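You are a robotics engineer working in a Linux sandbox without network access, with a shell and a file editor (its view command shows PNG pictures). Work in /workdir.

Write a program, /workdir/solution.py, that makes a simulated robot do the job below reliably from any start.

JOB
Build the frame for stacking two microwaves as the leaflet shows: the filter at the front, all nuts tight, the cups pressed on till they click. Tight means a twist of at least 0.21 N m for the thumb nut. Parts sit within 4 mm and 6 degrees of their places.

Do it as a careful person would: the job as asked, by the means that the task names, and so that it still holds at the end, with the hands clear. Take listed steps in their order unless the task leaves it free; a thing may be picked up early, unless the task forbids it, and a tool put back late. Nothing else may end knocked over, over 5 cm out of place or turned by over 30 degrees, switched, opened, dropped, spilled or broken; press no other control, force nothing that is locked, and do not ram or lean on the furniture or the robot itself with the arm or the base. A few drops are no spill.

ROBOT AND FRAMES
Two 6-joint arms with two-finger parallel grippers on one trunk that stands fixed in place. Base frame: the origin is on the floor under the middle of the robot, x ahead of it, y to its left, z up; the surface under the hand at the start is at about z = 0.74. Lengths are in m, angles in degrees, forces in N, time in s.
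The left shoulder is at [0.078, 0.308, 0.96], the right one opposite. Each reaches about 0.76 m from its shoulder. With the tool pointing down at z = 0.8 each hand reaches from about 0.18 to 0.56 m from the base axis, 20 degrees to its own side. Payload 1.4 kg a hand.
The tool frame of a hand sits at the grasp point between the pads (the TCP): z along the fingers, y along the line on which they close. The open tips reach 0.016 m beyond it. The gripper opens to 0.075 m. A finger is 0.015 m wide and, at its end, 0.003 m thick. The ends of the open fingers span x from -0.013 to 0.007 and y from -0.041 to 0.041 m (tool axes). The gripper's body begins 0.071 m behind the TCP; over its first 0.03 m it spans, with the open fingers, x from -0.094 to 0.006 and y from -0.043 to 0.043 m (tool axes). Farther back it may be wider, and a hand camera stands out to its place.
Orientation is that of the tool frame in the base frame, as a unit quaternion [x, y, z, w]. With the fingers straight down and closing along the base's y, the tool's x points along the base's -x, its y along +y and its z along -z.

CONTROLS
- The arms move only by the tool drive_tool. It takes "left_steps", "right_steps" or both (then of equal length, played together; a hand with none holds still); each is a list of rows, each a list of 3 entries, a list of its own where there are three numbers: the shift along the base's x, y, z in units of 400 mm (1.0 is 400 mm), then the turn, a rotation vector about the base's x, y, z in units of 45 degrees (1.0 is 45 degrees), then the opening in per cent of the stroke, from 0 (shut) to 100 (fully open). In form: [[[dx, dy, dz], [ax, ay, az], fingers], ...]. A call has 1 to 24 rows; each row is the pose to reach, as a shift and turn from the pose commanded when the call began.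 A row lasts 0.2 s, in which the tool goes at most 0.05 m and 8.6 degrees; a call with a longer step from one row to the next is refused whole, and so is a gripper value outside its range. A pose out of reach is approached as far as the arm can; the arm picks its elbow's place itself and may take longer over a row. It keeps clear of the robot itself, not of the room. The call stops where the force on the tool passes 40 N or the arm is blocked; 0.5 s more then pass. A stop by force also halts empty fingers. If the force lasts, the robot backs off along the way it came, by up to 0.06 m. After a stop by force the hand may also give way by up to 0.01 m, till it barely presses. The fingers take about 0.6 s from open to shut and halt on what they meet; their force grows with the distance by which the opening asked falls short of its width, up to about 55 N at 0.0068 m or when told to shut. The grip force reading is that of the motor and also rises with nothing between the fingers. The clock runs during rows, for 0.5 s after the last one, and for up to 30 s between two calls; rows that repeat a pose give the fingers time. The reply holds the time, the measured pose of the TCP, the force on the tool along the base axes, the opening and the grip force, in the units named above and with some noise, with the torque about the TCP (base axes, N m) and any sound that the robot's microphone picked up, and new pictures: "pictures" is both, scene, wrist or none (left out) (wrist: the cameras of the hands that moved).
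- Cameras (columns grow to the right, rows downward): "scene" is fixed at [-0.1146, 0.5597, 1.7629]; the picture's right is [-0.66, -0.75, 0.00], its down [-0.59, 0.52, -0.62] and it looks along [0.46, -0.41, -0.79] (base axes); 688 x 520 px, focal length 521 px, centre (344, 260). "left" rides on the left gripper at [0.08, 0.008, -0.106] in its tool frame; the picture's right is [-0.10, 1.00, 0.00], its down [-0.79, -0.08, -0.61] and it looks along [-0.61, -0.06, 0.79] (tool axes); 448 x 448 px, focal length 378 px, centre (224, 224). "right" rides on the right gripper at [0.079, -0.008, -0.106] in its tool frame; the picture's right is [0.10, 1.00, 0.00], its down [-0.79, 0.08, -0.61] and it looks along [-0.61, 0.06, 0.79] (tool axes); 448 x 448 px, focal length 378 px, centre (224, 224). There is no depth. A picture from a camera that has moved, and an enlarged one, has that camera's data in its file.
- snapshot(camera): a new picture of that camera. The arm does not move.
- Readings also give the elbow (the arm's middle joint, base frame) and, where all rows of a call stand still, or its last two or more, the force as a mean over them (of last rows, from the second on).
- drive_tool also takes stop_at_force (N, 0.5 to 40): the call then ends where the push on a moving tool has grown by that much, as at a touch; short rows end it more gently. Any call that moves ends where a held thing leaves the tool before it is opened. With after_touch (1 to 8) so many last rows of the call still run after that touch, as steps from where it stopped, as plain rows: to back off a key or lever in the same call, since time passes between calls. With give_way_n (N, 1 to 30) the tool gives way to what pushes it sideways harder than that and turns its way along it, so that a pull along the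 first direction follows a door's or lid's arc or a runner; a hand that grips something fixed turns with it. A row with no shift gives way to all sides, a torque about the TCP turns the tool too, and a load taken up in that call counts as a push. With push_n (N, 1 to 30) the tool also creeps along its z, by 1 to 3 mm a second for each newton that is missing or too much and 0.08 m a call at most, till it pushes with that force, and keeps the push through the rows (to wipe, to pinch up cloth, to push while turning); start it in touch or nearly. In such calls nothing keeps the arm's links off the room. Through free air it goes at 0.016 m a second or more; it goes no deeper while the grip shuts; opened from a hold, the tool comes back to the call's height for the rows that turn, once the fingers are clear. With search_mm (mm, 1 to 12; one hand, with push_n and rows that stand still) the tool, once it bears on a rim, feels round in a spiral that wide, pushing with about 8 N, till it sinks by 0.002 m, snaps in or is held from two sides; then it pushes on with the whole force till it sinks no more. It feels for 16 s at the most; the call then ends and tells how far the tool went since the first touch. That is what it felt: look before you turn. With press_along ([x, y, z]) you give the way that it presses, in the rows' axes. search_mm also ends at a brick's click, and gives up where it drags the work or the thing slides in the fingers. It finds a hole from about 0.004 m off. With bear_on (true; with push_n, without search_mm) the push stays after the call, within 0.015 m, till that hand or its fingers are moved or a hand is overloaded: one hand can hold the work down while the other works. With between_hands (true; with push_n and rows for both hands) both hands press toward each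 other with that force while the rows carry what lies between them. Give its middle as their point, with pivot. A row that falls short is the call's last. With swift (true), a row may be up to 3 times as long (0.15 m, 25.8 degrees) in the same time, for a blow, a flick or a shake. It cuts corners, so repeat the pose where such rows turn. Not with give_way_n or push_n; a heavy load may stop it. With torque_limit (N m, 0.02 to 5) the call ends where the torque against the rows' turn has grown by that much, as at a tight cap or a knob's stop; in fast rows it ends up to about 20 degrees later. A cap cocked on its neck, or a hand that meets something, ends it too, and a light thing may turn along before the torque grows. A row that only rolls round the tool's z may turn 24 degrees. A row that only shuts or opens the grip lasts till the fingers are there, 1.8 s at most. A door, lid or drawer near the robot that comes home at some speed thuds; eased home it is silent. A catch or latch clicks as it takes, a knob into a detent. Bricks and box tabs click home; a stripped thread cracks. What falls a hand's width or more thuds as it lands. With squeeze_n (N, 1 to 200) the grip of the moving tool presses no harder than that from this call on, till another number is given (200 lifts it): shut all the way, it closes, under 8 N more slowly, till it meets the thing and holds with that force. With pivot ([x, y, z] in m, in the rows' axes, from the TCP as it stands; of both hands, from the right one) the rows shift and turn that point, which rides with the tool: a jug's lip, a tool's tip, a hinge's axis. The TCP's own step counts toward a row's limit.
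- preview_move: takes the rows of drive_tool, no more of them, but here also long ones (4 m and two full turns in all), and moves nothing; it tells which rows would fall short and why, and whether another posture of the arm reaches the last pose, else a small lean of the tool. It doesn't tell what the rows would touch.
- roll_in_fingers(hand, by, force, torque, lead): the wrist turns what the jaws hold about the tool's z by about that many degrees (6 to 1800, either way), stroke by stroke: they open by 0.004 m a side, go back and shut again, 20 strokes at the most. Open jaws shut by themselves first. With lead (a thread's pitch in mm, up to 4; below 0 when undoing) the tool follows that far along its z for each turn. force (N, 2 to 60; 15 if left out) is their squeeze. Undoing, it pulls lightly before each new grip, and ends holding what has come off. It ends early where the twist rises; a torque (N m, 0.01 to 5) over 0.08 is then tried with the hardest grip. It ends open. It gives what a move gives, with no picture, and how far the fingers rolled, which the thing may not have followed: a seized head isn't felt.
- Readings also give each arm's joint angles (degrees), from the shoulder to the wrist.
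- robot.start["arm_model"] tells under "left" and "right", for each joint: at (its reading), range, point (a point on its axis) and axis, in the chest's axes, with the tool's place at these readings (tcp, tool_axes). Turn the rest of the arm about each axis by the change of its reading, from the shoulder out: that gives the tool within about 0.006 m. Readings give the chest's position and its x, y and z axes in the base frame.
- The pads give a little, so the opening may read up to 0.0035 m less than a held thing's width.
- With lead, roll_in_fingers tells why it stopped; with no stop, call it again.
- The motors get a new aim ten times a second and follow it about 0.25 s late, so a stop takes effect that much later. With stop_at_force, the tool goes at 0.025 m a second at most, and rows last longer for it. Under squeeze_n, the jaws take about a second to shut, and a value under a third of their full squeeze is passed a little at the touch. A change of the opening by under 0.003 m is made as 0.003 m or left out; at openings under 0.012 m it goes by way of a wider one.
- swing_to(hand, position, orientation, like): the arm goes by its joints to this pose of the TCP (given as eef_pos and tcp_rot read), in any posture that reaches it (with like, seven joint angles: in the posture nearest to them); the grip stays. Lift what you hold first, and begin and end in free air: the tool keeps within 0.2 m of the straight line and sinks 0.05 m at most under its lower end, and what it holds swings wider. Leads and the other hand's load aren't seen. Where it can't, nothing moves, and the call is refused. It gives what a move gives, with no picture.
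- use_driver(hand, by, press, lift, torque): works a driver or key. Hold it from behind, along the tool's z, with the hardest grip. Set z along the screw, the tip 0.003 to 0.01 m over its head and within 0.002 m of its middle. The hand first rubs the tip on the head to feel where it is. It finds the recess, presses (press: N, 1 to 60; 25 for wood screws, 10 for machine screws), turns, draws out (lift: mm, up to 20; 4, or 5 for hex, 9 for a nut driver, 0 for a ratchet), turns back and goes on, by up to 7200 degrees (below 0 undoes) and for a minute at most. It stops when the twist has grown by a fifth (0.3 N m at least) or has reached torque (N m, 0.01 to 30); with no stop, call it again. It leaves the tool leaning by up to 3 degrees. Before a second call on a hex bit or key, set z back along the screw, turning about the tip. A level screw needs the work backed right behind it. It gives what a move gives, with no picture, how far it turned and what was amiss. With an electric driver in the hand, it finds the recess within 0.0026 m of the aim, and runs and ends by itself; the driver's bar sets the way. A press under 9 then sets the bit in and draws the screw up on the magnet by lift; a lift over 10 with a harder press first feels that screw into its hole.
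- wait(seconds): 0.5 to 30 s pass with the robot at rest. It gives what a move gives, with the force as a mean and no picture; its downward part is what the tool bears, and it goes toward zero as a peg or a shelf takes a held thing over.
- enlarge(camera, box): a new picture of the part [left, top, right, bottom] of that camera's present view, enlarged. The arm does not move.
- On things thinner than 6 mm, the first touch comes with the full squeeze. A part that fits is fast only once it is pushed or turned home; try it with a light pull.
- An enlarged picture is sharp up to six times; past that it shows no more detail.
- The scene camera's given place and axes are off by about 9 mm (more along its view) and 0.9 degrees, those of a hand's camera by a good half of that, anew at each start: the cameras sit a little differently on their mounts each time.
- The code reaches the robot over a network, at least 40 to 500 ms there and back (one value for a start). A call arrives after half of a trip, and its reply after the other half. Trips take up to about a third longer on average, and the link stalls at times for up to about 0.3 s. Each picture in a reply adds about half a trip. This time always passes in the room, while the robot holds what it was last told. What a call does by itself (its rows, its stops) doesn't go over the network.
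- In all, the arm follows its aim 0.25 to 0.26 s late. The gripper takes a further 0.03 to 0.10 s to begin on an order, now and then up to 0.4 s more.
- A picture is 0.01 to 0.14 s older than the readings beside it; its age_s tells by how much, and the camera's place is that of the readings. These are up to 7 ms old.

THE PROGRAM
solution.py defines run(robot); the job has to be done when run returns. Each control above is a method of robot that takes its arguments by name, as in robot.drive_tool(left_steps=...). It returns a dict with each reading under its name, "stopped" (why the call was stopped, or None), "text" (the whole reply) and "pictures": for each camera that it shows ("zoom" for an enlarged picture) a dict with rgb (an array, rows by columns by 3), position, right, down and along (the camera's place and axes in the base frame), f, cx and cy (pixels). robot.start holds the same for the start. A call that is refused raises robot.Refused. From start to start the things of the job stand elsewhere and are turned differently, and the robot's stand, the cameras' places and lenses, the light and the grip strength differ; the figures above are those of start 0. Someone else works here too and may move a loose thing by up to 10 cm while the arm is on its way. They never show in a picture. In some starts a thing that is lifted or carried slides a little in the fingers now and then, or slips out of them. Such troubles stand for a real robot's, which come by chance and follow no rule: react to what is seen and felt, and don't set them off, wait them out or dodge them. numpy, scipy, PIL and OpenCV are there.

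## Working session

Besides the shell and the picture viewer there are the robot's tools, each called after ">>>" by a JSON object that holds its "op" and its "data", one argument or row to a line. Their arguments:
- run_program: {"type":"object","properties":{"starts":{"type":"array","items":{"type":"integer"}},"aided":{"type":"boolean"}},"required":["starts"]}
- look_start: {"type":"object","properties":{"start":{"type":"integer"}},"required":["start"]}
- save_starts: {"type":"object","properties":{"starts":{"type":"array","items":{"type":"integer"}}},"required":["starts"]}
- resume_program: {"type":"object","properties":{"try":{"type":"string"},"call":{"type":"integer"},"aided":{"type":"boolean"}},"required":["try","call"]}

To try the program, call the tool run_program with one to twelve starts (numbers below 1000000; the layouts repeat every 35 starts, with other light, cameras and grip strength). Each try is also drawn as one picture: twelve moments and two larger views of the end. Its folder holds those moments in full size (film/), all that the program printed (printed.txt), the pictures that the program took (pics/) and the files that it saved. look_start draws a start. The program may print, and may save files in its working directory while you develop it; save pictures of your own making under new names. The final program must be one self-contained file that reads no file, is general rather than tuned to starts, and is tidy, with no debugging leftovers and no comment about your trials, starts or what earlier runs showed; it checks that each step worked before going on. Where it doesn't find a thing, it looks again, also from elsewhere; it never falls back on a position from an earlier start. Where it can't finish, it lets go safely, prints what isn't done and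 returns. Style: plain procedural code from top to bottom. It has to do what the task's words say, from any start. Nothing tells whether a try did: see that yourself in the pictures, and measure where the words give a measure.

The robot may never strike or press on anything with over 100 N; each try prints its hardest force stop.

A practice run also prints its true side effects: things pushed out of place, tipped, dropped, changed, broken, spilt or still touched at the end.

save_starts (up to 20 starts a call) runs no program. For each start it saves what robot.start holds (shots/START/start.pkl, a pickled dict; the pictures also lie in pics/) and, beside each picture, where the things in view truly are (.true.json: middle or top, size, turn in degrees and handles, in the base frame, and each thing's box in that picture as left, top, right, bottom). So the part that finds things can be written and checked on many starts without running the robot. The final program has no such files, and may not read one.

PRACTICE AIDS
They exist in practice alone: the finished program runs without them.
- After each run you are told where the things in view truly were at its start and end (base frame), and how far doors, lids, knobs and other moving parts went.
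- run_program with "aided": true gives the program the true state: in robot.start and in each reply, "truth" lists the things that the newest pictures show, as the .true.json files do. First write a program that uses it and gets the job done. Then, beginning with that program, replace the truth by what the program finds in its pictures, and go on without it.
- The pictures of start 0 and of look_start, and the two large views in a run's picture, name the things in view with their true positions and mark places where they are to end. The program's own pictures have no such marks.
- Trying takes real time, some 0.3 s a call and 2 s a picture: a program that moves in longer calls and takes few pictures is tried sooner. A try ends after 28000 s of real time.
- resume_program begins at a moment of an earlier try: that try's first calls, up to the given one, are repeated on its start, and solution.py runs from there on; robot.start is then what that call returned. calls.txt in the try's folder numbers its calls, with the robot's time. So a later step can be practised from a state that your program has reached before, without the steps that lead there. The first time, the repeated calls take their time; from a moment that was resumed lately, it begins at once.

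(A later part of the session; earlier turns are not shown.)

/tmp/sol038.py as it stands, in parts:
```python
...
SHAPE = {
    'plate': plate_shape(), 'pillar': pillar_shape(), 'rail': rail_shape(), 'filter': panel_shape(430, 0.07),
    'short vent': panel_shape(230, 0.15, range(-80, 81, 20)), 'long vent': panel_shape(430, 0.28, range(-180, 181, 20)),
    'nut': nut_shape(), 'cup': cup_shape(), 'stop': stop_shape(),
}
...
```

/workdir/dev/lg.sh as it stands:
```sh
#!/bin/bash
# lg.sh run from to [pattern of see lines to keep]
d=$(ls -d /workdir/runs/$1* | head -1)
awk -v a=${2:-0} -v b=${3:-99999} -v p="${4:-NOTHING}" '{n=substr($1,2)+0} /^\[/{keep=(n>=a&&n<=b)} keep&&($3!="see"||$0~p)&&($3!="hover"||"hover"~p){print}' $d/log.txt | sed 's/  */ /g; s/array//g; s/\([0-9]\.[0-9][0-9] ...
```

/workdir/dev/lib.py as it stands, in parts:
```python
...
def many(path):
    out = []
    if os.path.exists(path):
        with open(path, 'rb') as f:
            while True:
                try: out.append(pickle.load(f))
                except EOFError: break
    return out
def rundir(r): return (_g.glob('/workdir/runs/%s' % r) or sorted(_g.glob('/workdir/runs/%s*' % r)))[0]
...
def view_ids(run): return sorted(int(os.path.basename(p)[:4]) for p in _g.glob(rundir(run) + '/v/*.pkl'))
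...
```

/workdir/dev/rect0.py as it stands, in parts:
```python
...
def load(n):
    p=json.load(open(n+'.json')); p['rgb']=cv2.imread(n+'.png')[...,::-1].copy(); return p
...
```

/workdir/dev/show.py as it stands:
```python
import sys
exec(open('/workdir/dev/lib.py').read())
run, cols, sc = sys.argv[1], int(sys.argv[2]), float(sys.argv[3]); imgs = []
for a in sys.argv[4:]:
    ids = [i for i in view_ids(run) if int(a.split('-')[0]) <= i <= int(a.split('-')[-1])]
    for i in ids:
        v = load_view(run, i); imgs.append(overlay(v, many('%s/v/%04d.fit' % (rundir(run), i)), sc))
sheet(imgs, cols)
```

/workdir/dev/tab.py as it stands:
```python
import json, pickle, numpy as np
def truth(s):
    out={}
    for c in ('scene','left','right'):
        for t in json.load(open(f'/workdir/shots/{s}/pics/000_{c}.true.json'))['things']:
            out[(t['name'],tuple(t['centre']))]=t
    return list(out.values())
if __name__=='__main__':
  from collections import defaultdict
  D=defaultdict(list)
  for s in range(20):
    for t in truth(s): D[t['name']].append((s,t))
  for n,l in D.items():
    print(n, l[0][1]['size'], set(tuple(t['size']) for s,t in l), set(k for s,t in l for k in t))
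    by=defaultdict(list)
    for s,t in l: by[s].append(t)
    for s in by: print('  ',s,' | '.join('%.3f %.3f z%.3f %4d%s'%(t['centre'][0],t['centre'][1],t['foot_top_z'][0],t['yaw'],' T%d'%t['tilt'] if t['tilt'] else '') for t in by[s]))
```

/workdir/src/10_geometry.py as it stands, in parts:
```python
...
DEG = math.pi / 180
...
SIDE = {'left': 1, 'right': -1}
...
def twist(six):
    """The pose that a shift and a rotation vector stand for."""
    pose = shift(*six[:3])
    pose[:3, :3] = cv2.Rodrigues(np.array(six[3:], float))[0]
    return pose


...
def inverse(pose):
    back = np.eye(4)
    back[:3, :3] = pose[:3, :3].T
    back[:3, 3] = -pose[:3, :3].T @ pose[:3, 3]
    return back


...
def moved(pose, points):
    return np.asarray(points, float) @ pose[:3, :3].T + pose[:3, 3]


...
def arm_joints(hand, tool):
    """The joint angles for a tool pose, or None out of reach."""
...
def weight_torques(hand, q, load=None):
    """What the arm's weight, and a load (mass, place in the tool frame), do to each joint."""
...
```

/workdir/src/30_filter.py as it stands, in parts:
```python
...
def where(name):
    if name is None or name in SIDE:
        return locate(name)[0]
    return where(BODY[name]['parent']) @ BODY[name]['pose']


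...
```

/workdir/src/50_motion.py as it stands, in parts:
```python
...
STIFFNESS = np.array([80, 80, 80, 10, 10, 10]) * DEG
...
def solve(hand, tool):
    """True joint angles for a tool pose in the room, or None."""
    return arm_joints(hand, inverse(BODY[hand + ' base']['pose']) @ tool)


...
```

View /workdir/m.png

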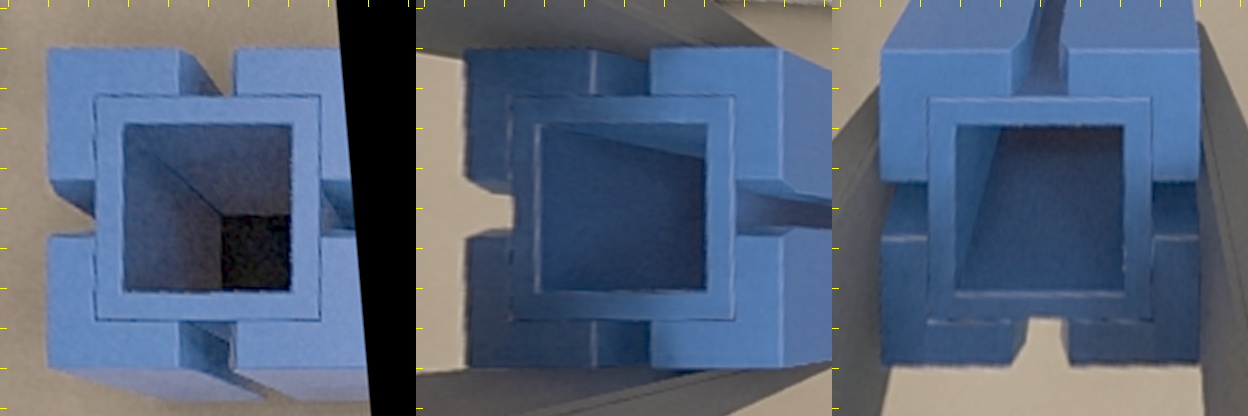

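```bash
cd /workdir; cat dev/ed.py; bash dev/lg.sh 047_start42 505 700 'rail' | grep -v grasp | cut -c1-125 | head -64
```

```text
def sub(path, old, new):
    path = '/workdir/src/' + path if '/' not in path else path
    s = open(path).read(); assert s.count(old) == 1, (path, old, s.count(old)); open(path, 'w').write(s.replace(old, new))
def swap(path, name, new):
    """Replaces a whole top-level function."""
    import re
    path = '/workdir/src/' + path; s = open(path).read()
    m = re.search(r'^def %s\(.*?(?=^\S|\Z)' % name, s[:], re.S | re.M)
    a = s.index('def %s(' % name); m = re.search(r'\n\n\n(?=\S)|\n*\Z', s[a:])
    open(path, 'w').write(s[:a] + new.strip('\n') + s[a + m.start():] if new else s[:a] + s[a + m.end():])
[505 926s] closed rail 1 44.8 of 45.0 50.7 (-1.41 0.17 -0.42 | 0.04 -0.37 -0.21)
[508 931s] lifted [ -5.09 -0.24 -16.61] [ 0.59 -1.79 1.87] [ 0. -0.7 -6.1]
[509 932s] see 0509 left rail 1 OK sup 1.00 n 116 sur 0.5 (-0.00 0.27 0.26 | 0.00 0.17 -0.17) rank 0
[511 936s] see 0511 left rail 1 OK sup 1.00 n 117 sur 1.1 (0.00 0.01 -0.17 | 0.00 -0.16 0.01) rank 0
[513 942s] see 0513 right rail 1 OK sup 0.98 n 269 sur 1.7 (0.07 -0.03 -0.28 | 1.33 0.01 -0.01) rank 0
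[515 945s] see 0515 right rail 1 OK sup 0.98 n 244 sur 0.8 (-0.27 -0.09 0.09 | 0.03 -0.01 0.01) rank 0
[517 948s] see 0517 left rail 1 OK sup 0.97 n 116 sur 0.5 (-0.00 0.00 0.07 | -0.00 0.02 0.02) rank 0
[518 949s] see 0518 right rail 1 OK sup 0.96 n 245 sur 1.0 (-0.22 -0.06 -0.13 | 0.07 0.06 0.01) rank 0
[518 949s] at [[-4.3, -0.3, 39.5], [-4.3, -1.1, 37.8]] [-0.3 -0.7 -3.4]
[521 954s] see 0521 right rail 1 OK sup 0.94 n 244 sur 1.7 (0.03 0.01 0.15 | 0.02 0.22 -0.03) rank 0
[521 954s] at [[-0.8, -0.3, 24.5], [-0.8, 0.3, 22.1]] [ 0.3 -0.5 -3.2]
[523 958s] see 0523 right rail 1 OK sup 0.95 n 238 sur 3.3 (-0.47 0.16 0.61 | 0.06 0.24 -0.03) rank 0
[523 958s] at [[-1.0, -0.2, 6.2], [-1.0, -0.1, 6.3]] [2.7 0.2 2.8]
[525 964s] see 0525 right rail 1 OK sup 0.91 n 238 sur 2.7 (-0.49 -0.09 0.02 | -0.02 0.31 -0.02) rank 0
[525 964s] at [[-1.0, 0.6, 6.1], [-1.0, 0.6, 6.3]] [2.6 0.2 1.8]
[527 971s] see 0527 right rail 1 OK sup 0.92 n 235 sur 3.4 (-0.07 -0.17 -0.23 | -0.06 0.43 -0.04) rank 0
[527 971s] at [[-1.1, 1.0, 5.9], [-1.1, 1.4, 5.8]] [-0.3 -1.3 1.1]
[529 977s] see 0529 right rail 1 OK sup 0.90 n 236 sur 2.3 (-0.11 -0.09 0.08 | -0.05 0.32 -0.03) rank 0
[529 977s] at [[-1.1, 1.2, 5.6], [-1.1, 0.8, 6.0]] [ 3. -0.8 1.9]
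[533 984s] FOLLOW right 0.53 0.91 n 519 sur 4.9 (0.56 -0.26 5.38 | 0.26 -0.17 0.01)
[533 984s] FOLLOW plate 0.53 0.53 n 573 sur 0.4 (0.32 -0.20 0.11 | 0.02 0.01 -0.05)
[533 984s] FOLLOW plate 0.53 0.54 n 546 sur 1.1 (-5.42 2.33 0.29 | 0.00 0.04 -1.71)
[533 984s] see 0533 right rail 1 BAD sup 0.95 n 278 sur 6.1 (-0.86 1.17 5.73 | 0.79 -0.01 0.18) 
[533 984s] see 0533 right rail 1 OK sup 0.96 n 278 sur 1.0 (-0.89 0.02 6.72 | 1.10 -0.07 0.09) rank 1
[533 984s] SEATED? rail 1 True [[-0.9, -0.1, 6.6], [-0.9, 0.3, 6.9]] 1.10
[536 991s] see 0536 left rail 1 OK sup 0.97 n 265 sur 2.6 (-0.32 0.11 -1.36 | -0.24 0.05 0.04) 
[536 991s] see 0536 left rail 1 OK sup 0.98 n 263 sur 1.7 (0.05 -0.03 -0.51 | -0.13 -0.07 0.01) rank 0
[536 991s] SEATED?? rail 1 True [[-1.0, -0.3, 5.2], [-1.0, 0.5, 5.6]] 0.73
[536 991s] SETBACK a rail does not sit in its place
[538 994s] see 0538 left rail 1 OK sup 0.96 n 279 sur 2.8 (-0.10 -0.23 0.27 | -0.10 0.16 0.10) 
[540 997s] see 0540 left rail 1 OK sup 0.98 n 246 sur 1.6 (0.15 -0.01 -0.39 | -0.02 -0.06 -0.04) 
[542 1000s] see 0542 left rail 1 OK sup 0.90 n 179 sur 1.2 (-0.30 0.31 2.64 | -1.38 0.58 -0.15) rank 1
[547 1008s] closed rail 1 44.8 of 45.0 51.3 (0.69 -0.22 0.74 | 0.22 0.01 -0.12)
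[548 1010s] lifted [ -4.75 -1.05 -16.35] [-4.23 1.5 -3.89] [ 0.6 0. -6.2]
[549 1011s] see 0549 left rail 1 OK sup 1.00 n 109 sur 0.8 (-0.07 0.23 -1.82 | -0.05 -0.81 -0.08) rank 0
[551 1014s] see 0551 left rail 1 OK sup 1.00 n 112 sur 0.1 (-0.00 -0.00 0.00 | 0.00 -0.00 0.00) rank 0
[553 1020s] see 0553 right rail 1 OK sup 0.90 n 260 sur 1.9 (0.40 0.01 0.18 | 1.40 0.20 0.03) rank 0
[555 1023s] see 0555 right rail 1 OK sup 0.98 n 239 sur 0.5 (0.13 0.01 -0.08 | 0.03 -0.03 0.01) rank 0
[557 1026s] see 0557 left rail 1 OK sup 0.99 n 111 sur 0.7 (-0.00 -0.02 0.05 | -0.00 0.01 0.02) rank 0
[558 1027s] see 0558 right rail 1 OK sup 0.95 n 245 sur 0.9 (-0.20 -0.07 -0.11 | 0.00 -0.05 0.01) rank 0
[558 1027s] at [[-4.1, 0.6, 39.9], [-4.1, 0.1, 38.3]] [ 0.5 0.1 -4.6]
[561 1032s] see 0561 right rail 1 OK sup 0.97 n 241 sur 1.2 (0.10 -0.01 -0.04 | -0.00 -0.04 0.08) rank 0
[561 1032s] at [[-0.1, 0.2, 24.0], [-0.1, -0.2, 23.8]] [ 0.6 0.3 -4. ]
[563 1036s] see 0563 right rail 1 OK sup 0.96 n 233 sur 2.9 (-0.42 0.00 0.32 | -0.02 0.36 0.01) rank 0
[563 1036s] at [[-0.8, -0.5, 6.3], [-0.8, 0.7, 6.1]] [2.2 0.8 4.6]
[565 1042s] see 0565 right rail 1 OK sup 0.95 n 233 sur 2.6 (-0.24 -0.12 -0.21 | -0.02 0.33 0.03) rank 0
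[565 1042s] at [[-0.7, 0.7, 5.8], [-0.7, 1.5, 6.2]] [ 3.1 -0.2 2.8]
[567 1048s] see 0567 right rail 1 OK sup 0.94 n 235 sur 3.3 (-0.28 -0.14 -0.19 | -0.03 0.44 0.01) rank 0
[567 1048s] at [[-1.0, 0.9, 5.6], [-1.0, 2.0, 5.7]] [ 0.8 -1.3 2.1]
[569 1055s] see 0569 right rail 1 OK sup 0.94 n 237 sur 2.5 (-0.30 -0.01 0.34 | -0.01 0.30 0.02) rank 0
[569 1055s] at [[-1.2, 0.6, 5.7], [-1.2, 0.9, 6.1]] [ 3. -0.1 3.3]
[573 1061s] FOLLOW right 0.52 0.91 n 486 sur 5.1 (0.00 -0.28 5.27 | 0.31 -0.00 0.14)
[573 1061s] FOLLOW plate 0.52 0.54 n 524 sur 0.8 (-0.74 -0.18 -0.01 | 0.01 0.05 -0.06)
[573 1061s] FOLLOW plate 0.52 0.55 n 511 sur 1.1 (-0.97 -0.11 0.10 | -0.01 0.07 -0.13)
[573 1061s] see 0573 right rail 1 OK sup 0.97 n 277 sur 5.9 (-1.55 1.29 5.01 | 0.40 0.24 0.39) 
[573 1061s] see 0573 right rail 1 OK sup 0.96 n 278 sur 1.5 (0.06 -0.09 0.30 | 0.06 0.12 0.13) rank 0
[573 1061s] SEATED? rail 1 True [[-1.4, 0.1, 5.9], [-1.4, 2.4, 4.4]] 0.75
[576 1069s] see 0576 left rail 1 OK sup 0.96 n 272 sur 2.7 (0.15 -1.13 0.85 | -0.09 -0.13 -0.20) 
[576 1069s] see 0576 left rail 1 OK sup 0.96 n 273 sur 0.5 (-0.01 -0.07 0.01 | -0.05 0.02 -0.01) rank 0
[576 1069s] SEATED?? rail 1 True [[-1.3, -0.7, 6.6], [-1.3, 0.9, 5.6]] 0.52
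[576 1069s] SETBACK a rail does not sit in its place
[578 1071s] see 0578 left rail 1 OK sup 0.97 n 283 sur 1.1 (0.06 -0.00 -0.02 | -0.08 0.02 -0.04) 
[580 1074s] see 0580 left rail 1 OK sup 0.99 n 247 sur 3.5 (0.31 -0.02 -0.15 | -0.00 -0.14 -0.14) 
[582 1077s] see 0582 left rail 1 OK sup 0.94 n 180 sur 1.2 (-0.15 0.62 2.71 | 0.24 0.75 -0.35) rank 1
```

```bash
cd /workdir; python3 dev/tru.py 047_start42 500 760 rail | head -40;  python3 dev/show.py 047_start42 3 1.0 529 533 536; bash dev/lg.sh 047_start42 583 800 | grep -E "SEATED|SETB|FOLLOW|CHECK"
```

```text
509 l rail 1 est [-10.7 333.5  86. ] yaw -1 tilt 3 true [  4.4 333.2  89. ] -92.0 2
511 l rail 1 est [ -4.  229.1 110.3] yaw 0 tilt 1 true [ 11.  228.7 113. ] -90.0 1
513 r rail 1 est [ -3.6 229.3 110.4] yaw 0 tilt 1 true [ 11.  228.7 114. ] -90.0 1
515 r rail 1 est [ -3.4 229.3 110.5] yaw 0 tilt 1 true [ 11.  228.7 114. ] -90.0 1
517 l rail 1 est [ -4.2 229.6  96.7] yaw -0 tilt 1 true [ 11.  228.7 101. ] -90.0 1
518 r rail 1 est [ -4.1 229.4  96.7] yaw -0 tilt 1 true [ 11.  228.7 101. ] -90.0 1
521 r rail 1 est [ -0.7 230.   81.1] yaw 0 tilt 0 true [ 14.  229.6  85. ] -90.0 1
523 r rail 1 est [ -0.6 229.7  63.7] yaw 0 tilt 0 true [ 14.  229.6  68. ] -90.0 1
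525 r rail 1 est [ -0.6 230.7  64.2] yaw 0 tilt 0 true [ 14.  229.6  69. ] -90.0 1
527 r rail 1 est [ -1.  231.3  64.1] yaw 0 tilt 0 true [ 14.  229.6  69. ] -90.0 1
529 r rail 1 est [ -1.  231.1  63.8] yaw -0 tilt 0 true [ 14.1 230.6  69. ] -90.0 1
549 l rail 1 est [ -4.7 231.8 123. ] yaw 0 tilt 1 true [ 10.1 230.8 124. ] -90.0 1
551 l rail 1 est [  0.2 230.7 113.6] yaw 0 tilt 1 true [ 16.1 230.5 118. ] -90.0 1
553 r rail 1 est [  0.4 230.9 113.5] yaw 0 tilt 1 true [ 16.1 230.5 118. ] -90.0 1
555 r rail 1 est [  0.7 230.8 113.6] yaw 0 tilt 1 true [ 16.1 230.5 117. ] -90.0 1
557 l rail 1 est [ -3.7 230.6  97.2] yaw -0 tilt 1 true [ 11.  229.7 101. ] -90.0 1
558 r rail 1 est [ -3.8 230.4  97.2] yaw -0 tilt 1 true [ 11.  229.7 101. ] -90.0 1
561 r rail 1 est [ -0.2 230.1  81.9] yaw -0 tilt 0 true [ 15.  229.5  86. ] -90.0 1
563 r rail 1 est [ -0.4 230.1  63.9] yaw 0 tilt 0 true [ 14.  229.6  69. ] -90.0 1
565 r rail 1 est [ -0.4 231.2  64.2] yaw 0 tilt 0 true [ 14.  229.6  69. ] -90.0 1
567 r rail 1 est [ -0.7 231.5  63.8] yaw 0 tilt 0 true [ 14.  229.6  69. ] -90.0 1
569 r rail 1 est [ -1.  230.8  63.6] yaw 0 tilt 0 true [ 14.1 230.6  69. ] -90.0 1
589 l rail 1 est [ -5.4 232.8 123.8] yaw -0 tilt 1 true [  9.1 231.8 125. ] -90.0 1
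591 l rail 1 est [ -1.  230.1 113. ] yaw 0 tilt 0 true [ 14.1 230.6 117. ] -90.0 0
593 r rail 1 est [ -0.7 230.5 112.9] yaw 0 tilt 0 true [ 14.1 230.6 117. ] -90.0 0
595 r rail 1 est [ -0.1 230.1 112.9] yaw 0 tilt 0 true [ 14.1 230.6 116. ] -90.0 0
597 l rail 1 est [ -3.7 230.2  96.9] yaw -0 tilt 0 true [ 11.  229.7 101. ] -90.0 1
598 r rail 1 est [ -3.7 230.1  97.1] yaw -0 tilt 1 true [ 11.  229.7 101. ] -90.0 1
601 r rail 1 est [ -0.9 230.   82.1] yaw 0 tilt 0 true [ 14.  229.6  86. ] -90.0 1
603 r rail 1 est [ -0.2 230.2  63.9] yaw 0 tilt 0 true [ 14.  229.6  69. ] -90.0 1
605 r rail 1 est [ -0.8 230.5  64.4] yaw 0 tilt 0 true [ 14.  229.6  69. ] -90.0 1
607 r rail 1 est [ -1.1 230.8  64.1] yaw 0 tilt 1 true [ 14.  229.6  69. ] -90.0 1
609 r rail 1 est [ -0.9 231.6  64.2] yaw 0 tilt 0 true [ 14.  229.6  69. ] -90.0 1
629 l rail 1 est [ -5.  231.7 120.3] yaw 0 tilt 2 true [ 10.1 231.8 124. ] -90.0 3
631 l rail 1 est [  0.5 232.  112.8] yaw 0 tilt 0 true [ 15.2 232.5 117. ] -90.0 1
633 r rail 1 est [  0.6 232.2 112.7] yaw 0 tilt 0 true [ 15.2 232.5 117. ] -90.0 1
635 r rail 1 est [  0.5 232.1 112.6] yaw 1 tilt 1 true [ 15.2 232.5 116. ] -90.0 1
637 l rail 1 est [ -3.2 231.8  97.5] yaw 0 tilt 0 true [ 12.1 231.7 101. ] -90.0 1
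638 r rail 1 est [ -3.4 231.9  97.4] yaw 0 tilt 0 true [ 12.1 231.7 101. ] -90.0 1
643 r rail 1 est [  0.7 229.2  84.5] yaw -0 tilt 0 true [ 15.  229.5  89. ] -90.0 1
[613 1138s] FOLLOW right 0.55 0.74 n 559 sur 3.9 (0.05 0.35 4.59 | 0.28 -0.18 -0.10)
[613 1138s] FOLLOW plate 0.55 0.55 n 612 sur 1.1 (-0.05 -0.63 0.42 | 0.03 0.02 0.04)
[613 1138s] FOLLOW plate 0.55 0.58 n 610 sur 1.2 (-0.00 -0.79 0.49 | 0.04 0.01 0.08)
[613 1138s] SEATED? rail 1 True [[-1.1, -0.2, 7.0], [-1.1, 0.1, 7.1]] 2.72
[616 1146s] SEATED?? rail 1 True [[-1.0, 0.3, 5.3], [-1.0, -0.0, 5.8]] 2.04
[616 1146s] SETBACK a rail does not sit in its place
[657 1222s] FOLLOW right 0.55 0.53 n 525 sur 1.0 (0.12 -0.44 0.40 | -0.00 0.06 0.06)
[657 1222s] FOLLOW plate 0.55 0.61 n 483 sur 5.8 (1.05 1.87 2.64 | 0.10 -0.12 0.03)
[657 1222s] FOLLOW plate 0.55 0.54 n 503 sur 0.0 (0.19 -0.07 -0.01 | -0.00 0.00 0.03)
[657 1222s] SEATED? rail 1 True [[-1.3, 0.3, 5.6], [-1.3, 1.7, 4.9]] 0.72
[660 1230s] SEATED?? rail 1 True [[-1.2, -0.6, 6.5], [-1.2, 0.0, 6.1]] 0.53
[660 1230s] SETBACK a rail does not sit in its place
[691 1280s] SEATED? rail 1 True [[-0.6, -0.6, 1.2], [-0.6, 0.7, 1.0]] 0.37
[692 1281s] CHECKPOINT 10 rail real 1543
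[725 1338s] SEATED? rail 2 True [[-0.4, -0.1, 0.2], [-0.4, 0.9, 0.7]] 0.40
[726 1339s] CHECKPOINT 11 nut real 1600
[749 1384s] SEATED? nut 4 True [[0.3, 0.8, 1.8]] 1.41
[752 1392s] FOLLOW left 0.51 0.57 n 704 sur 3.4 (-1.66 0.62 2.77 | -0.53 0.17 -0.23)
[752 1392s] FOLLOW plate 0.51 0.54 n 704 sur 2.0 (-2.52 1.77 0.74 | -0.06 0.09 -0.46)
[752 1392s] FOLLOW plate 0.51 0.89 n 723 sur 1.2 (-0.76 0.04 0.30 | -0.10 -0.02 -0.10)
[796 1515s] SEATED? nut 4 True [[0.3, 0.3, 1.0]] 0.91
[797 1516s] CHECKPOINT 12 nut real 1866
```

View /workdir/m.png

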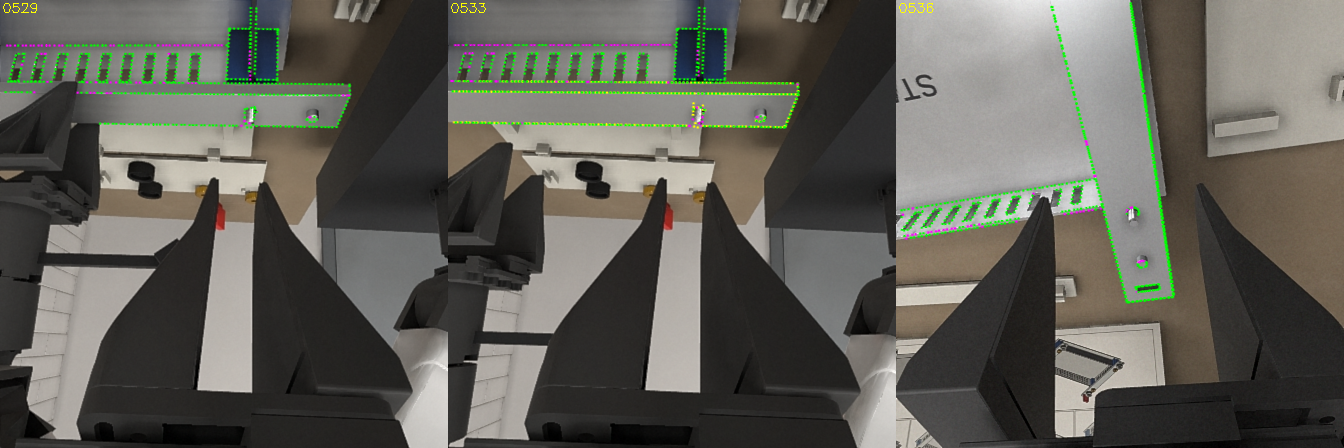

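```bash
cd /workdir; cat > dev/tz.py <<'E'
import sys
exec(open('/workdir/dev/lib.py').read())
run = sys.argv[1]; last = {}
for i in view_ids(run):
    if not int(sys.argv[2]) <= i <= int(sys.argv[3]): continue
    d = pickle.load(open('%s/v/%04d.pkl' % (rundir(run), i), 'rb')); tr = d.get('truth') or []
    tr = tr['things'] if isinstance(tr, dict) else tr
    P = d['state']['BODY']['plate']['pose']; out = []
    for t in tr:
        p = moved(inverse(P), t['centre'])
        if abs(p[0]) < .25 and abs(p[1]) < .27 and t['name'] != 'stacking plate' and (len(sys.argv) < 5 or any(k in t['name'] for k in sys.argv[4:])):
            key = (t['name'], int(np.round(p[0] / .13)), int(np.round(p[1] / .23))); val = (round(t['centre'][2] * 1000), t['tilt'])
            if last.get(key) != val: out.append('%s%s z%d t%d' % (key[0].split()[-2 if 'vent' in key[0] else -1][:4], key[1:], *val))
            last[key] = val
    if out: print(i, '; '.join(out))
E
python3 dev/tz.py 047_start42 236 700 pillar vent filter | tail -45;  bash dev/lg.sh 047_start42 660 692 | cut -c1-120
```

```text
239 filt(-2, 0) z772 t0; pill(1, 1) z769 t0; pill(-1, 1) z769 t0; vent(1, 0) z768 t0; pill(1, -1) z769 t0; pill(-1, -1) z769 t0
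257 vent(0, 1) z840 t0
263 vent(0, 1) z832 t3
267 vent(0, 1) z817 t3
269 vent(0, 1) z816 t3
273 vent(0, 1) z807 t2
275 vent(0, 1) z768 t1
279 vent(0, 1) z768 t0
297 vent(0, -1) z840 t1
303 vent(0, -1) z834 t3
307 vent(0, -1) z817 t3
315 vent(0, -1) z810 t5
317 vent(0, -1) z793 t13
320 vent(0, -1) z842 t1
326 vent(0, -1) z834 t3
332 vent(0, -1) z817 t2
340 vent(0, -1) z810 t4
347 vent(0, -1) z811 t4
354 vent(0, -1) z812 t3
366 vent(0, -1) z841 t1
372 vent(0, -1) z835 t3
376 vent(0, -1) z818 t3
378 vent(0, -1) z817 t3
384 vent(0, -1) z810 t4
391 vent(0, -1) z811 t4
398 vent(0, -1) z812 t3
410 vent(0, -1) z842 t1
412 vent(0, -1) z843 t1
416 vent(0, -1) z835 t3
420 vent(0, -1) z816 t3
428 vent(0, -1) z811 t4
435 vent(0, -1) z812 t4
442 vent(0, -1) z811 t4
449 vent(0, -1) z801 t2
451 vent(0, -1) z768 t1
455 vent(0, -1) z768 t0
472 filt(-2, 0) z868 t1
474 filt(-1, 0) z843 t0
476 filt(-1, 0) z835 t2
481 filt(-1, 0) z819 t2
485 filt(-1, 0) z810 t2
487 filt(-1, 0) z769 t0
491 filt(-1, 0) z768 t0
[660 1230s] SEATED?? rail 1 True [[-1.2, -0.6, 6.5], [-1.2, 0.0, 6.1]] 0.53
[660 1230s] SETBACK a rail does not sit in its place
[664 1236s] grasp rail 1 1 0.3 ('left', 'steep 1', 45, 'lean 0', ([13., 0., 4.]), ([ 2., 34., 103., 45., 90., 5.]))
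[666 1238s] grasp rail 1 1 0.3 ('left', 'steep 2', 45, 'lean 0', ([13., 0., 4.]), ([ 2., 34., 101., 48., 90., 5.]))
[671 1247s] closed rail 1 44.8 of 45.0 51.3 (1.78 -0.35 1.28 | 0.05 -0.05 -0.13)
[672 1249s] lifted [ -4.41 -0.49 -16.78] [-5.44 1.06 -4.82] [ 2.4 0.4 -6.1]
[682 1265s] at [[-3.2, 0.4, 40.1], [-3.2, 2.3, 39.0]] [-0.5 -0.2 -3.8]
[685 1270s] at [[-1.1, 0.1, 23.9], [-1.1, 0.6, 24.1]] [-0.1 -0.4 -3.9]
[687 1273s] at [[-1.1, -0.0, 0.2], [-1.1, 0.8, 0.5]] [1. 0.1 0. ]
[691 1280s] SEATED? rail 1 True [[-0.6, -0.6, 1.2], [-0.6, 0.7, 1.0]] 0.37
[692 1281s] CHECKPOINT 10 rail real 1543
```

```bash
cd /workdir; cat > dev/t36.py <<'E'
import sys
exec(open('/workdir/dev/lib.py').read())
for run in ('046_start36', '046_start37', '047_start42', '047_start35', '046_start41'):
    C = many(rundir(run) + '/calls.pkl'); ids = np.array(view_ids(run)); rows = {h: [] for h in SIDE}
    cache = {}
    for a, b, c in zip(C[:-2], C[1:-1], C[2:]):
        for h in SIDE:
            steps = b['args'].get(h + '_steps')
            if not steps or len(steps) < 6 or b['text'].count('stopped') or 'reach' in b['text']: continue
            A, B = a['arms'][h], b['arms'][h]; cmd = c['arms'][h]['command']; qc = arm_joints(h, cmd)
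            if qc is None or (B['read'][2, 3] < 0.835): continue
            def pose(s): 
                p = B['command'].copy(); p[:3, 3] += np.array(s[0]) * .4; p[:3, :3] = twist(np.r_[0, 0, 0, np.array(s[1]) * 45 * DEG])[:3, :3] @ p[:3, :3]; return p
            qs = [arm_joints(h, pose(s)) for s in steps]
            if any(q is None for q in qs): continue
            qs = np.array(qs); d = qs[-1] - qs[-6]; mono = np.abs(np.diff(qs[-6:], axis=0)).sum(axis=0) < np.abs(d) * 1.1
            load = None
            if B['held']:
                i = ids[np.argmin(np.abs(ids - b['n']))]
                if i not in cache: cache[i] = pickle.load(open('%s/v/%04d.pkl' % (rundir(run), i), 'rb'))['state']['BODY']
                body = cache[i].get(B['held'])
                if not body or body['parent'] != h: continue
                load = (SHAPE[body['kind']]['mass'], body['pose'][:3, 3])
            t0 = weight_torques(h, B['q']); sg = (t0 - weight_torques(h, B['q'], load)) / STIFFNESS
            rows[h].append((qc - B['q'], np.where(mono & (np.abs(d) > 1.6), np.sign(d), 0), t0, sg, B['held'] or ''))
    for h in SIDE:
        Y, D, T, S = (np.array([r[k] for r in rows[h]]) for k in range(4)); out = []
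        for j in range(1, 5):
            k = D[:, j] != 0; X = np.c_[D[k, j], np.ones(k.sum()), T[k, j] - T[k, j].mean(), S[k, j]]
            w = np.ones(k.sum())
            for _ in range(5):
                p = np.linalg.solve(X.T @ (X * w[:, None]) + np.diag([0, 0, 1e-2, 1e-2]), X.T @ (w * Y[k, j]) + [0, 0, 0, 1e-2]); r = Y[k, j] - X @ p; w = 1 / (1 + (r / .3) ** 2)
            out.append('J%d f%.2f c%.2f t%.3f s%.2f r%.2f' % (j, *p, 1.48 * np.median(np.abs(r))))
        print(run[-2:], h[0], ' | '.join(out))
E
python3 dev/t36.py
```

```text
36 l J1 f0.70 c0.05 t-0.030 s0.70 r0.26 | J2 f0.47 c-0.13 t-0.098 s1.23 r0.28 | J3 f0.34 c0.10 t0.079 s0.56 r0.27 | J4 f0.28 c0.03 t-0.279 s0.68 r0.11
36 r J1 f0.76 c0.03 t-0.073 s0.87 r0.21 | J2 f0.39 c-0.12 t-0.066 s0.28 r0.23 | J3 f0.32 c0.04 t0.066 s1.24 r0.25 | J4 f0.32 c-0.00 t-0.618 s1.36 r0.16
37 l J1 f0.69 c-0.04 t-0.020 s1.44 r0.29 | J2 f0.28 c0.05 t-0.052 s1.11 r0.55 | J3 f0.31 c-0.08 t-0.006 s0.34 r0.33 | J4 f0.35 c-0.01 t-0.120 s0.78 r0.16
37 r J1 f0.78 c0.12 t-0.073 s0.81 r0.29 | J2 f0.47 c-0.14 t0.285 s2.08 r0.38 | J3 f0.37 c-0.00 t-0.223 s0.47 r0.29 | J4 f0.30 c-0.03 t-0.388 s0.19 r0.19
42 l J1 f0.55 c0.26 t-0.021 s1.11 r0.40 | J2 f0.49 c-0.57 t-0.316 s1.52 r0.52 | J3 f0.20 c0.21 t0.183 s1.03 r0.32 | J4 f0.34 c0.09 t-0.031 s2.41 r0.15
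42 r J1 f0.65 c0.03 t-0.041 s1.04 r0.29 | J2 f0.43 c-0.06 t-0.002 s0.93 r0.30 | J3 f0.30 c0.02 t0.001 s0.72 r0.28 | J4 f0.29 c-0.01 t-0.380 s1.09 r0.13
35 l J1 f0.69 c-0.06 t-0.027 s0.21 r0.28 | J2 f0.50 c-0.12 t-0.304 s-1.56 r0.50 | J3 f0.29 c-0.04 t0.174 s1.45 r0.38 | J4 f0.34 c-0.05 t-0.387 s0.70 r0.13
35 r J1 f0.82 c0.08 t-0.062 s0.62 r0.26 | J2 f0.40 c-0.23 t0.002 s1.05 r0.44 | J3 f0.26 c0.04 t0.111 s0.51 r0.27 | J4 f0.28 c-0.07 t-0.889 s0.64 r0.14
41 l J1 f0.63 c0.14 t0.003 s0.93 r0.34 | J2 f0.37 c-0.21 t-0.269 s1.51 r0.40 | J3 f0.28 c0.08 t0.085 s1.07 r0.34 | J4 f0.31 c-0.05 t-0.914 s0.07 r0.13
41 r J1 f0.64 c-0.07 t-0.052 s0.88 r0.29 | J2 f0.34 c0.07 t-0.010 s0.79 r0.34 | J3 f0.16 c-0.01 t-0.133 s0.99 r0.31 | J4 f0.37 c0.05 t-0.338 s0.73 r0.15
```

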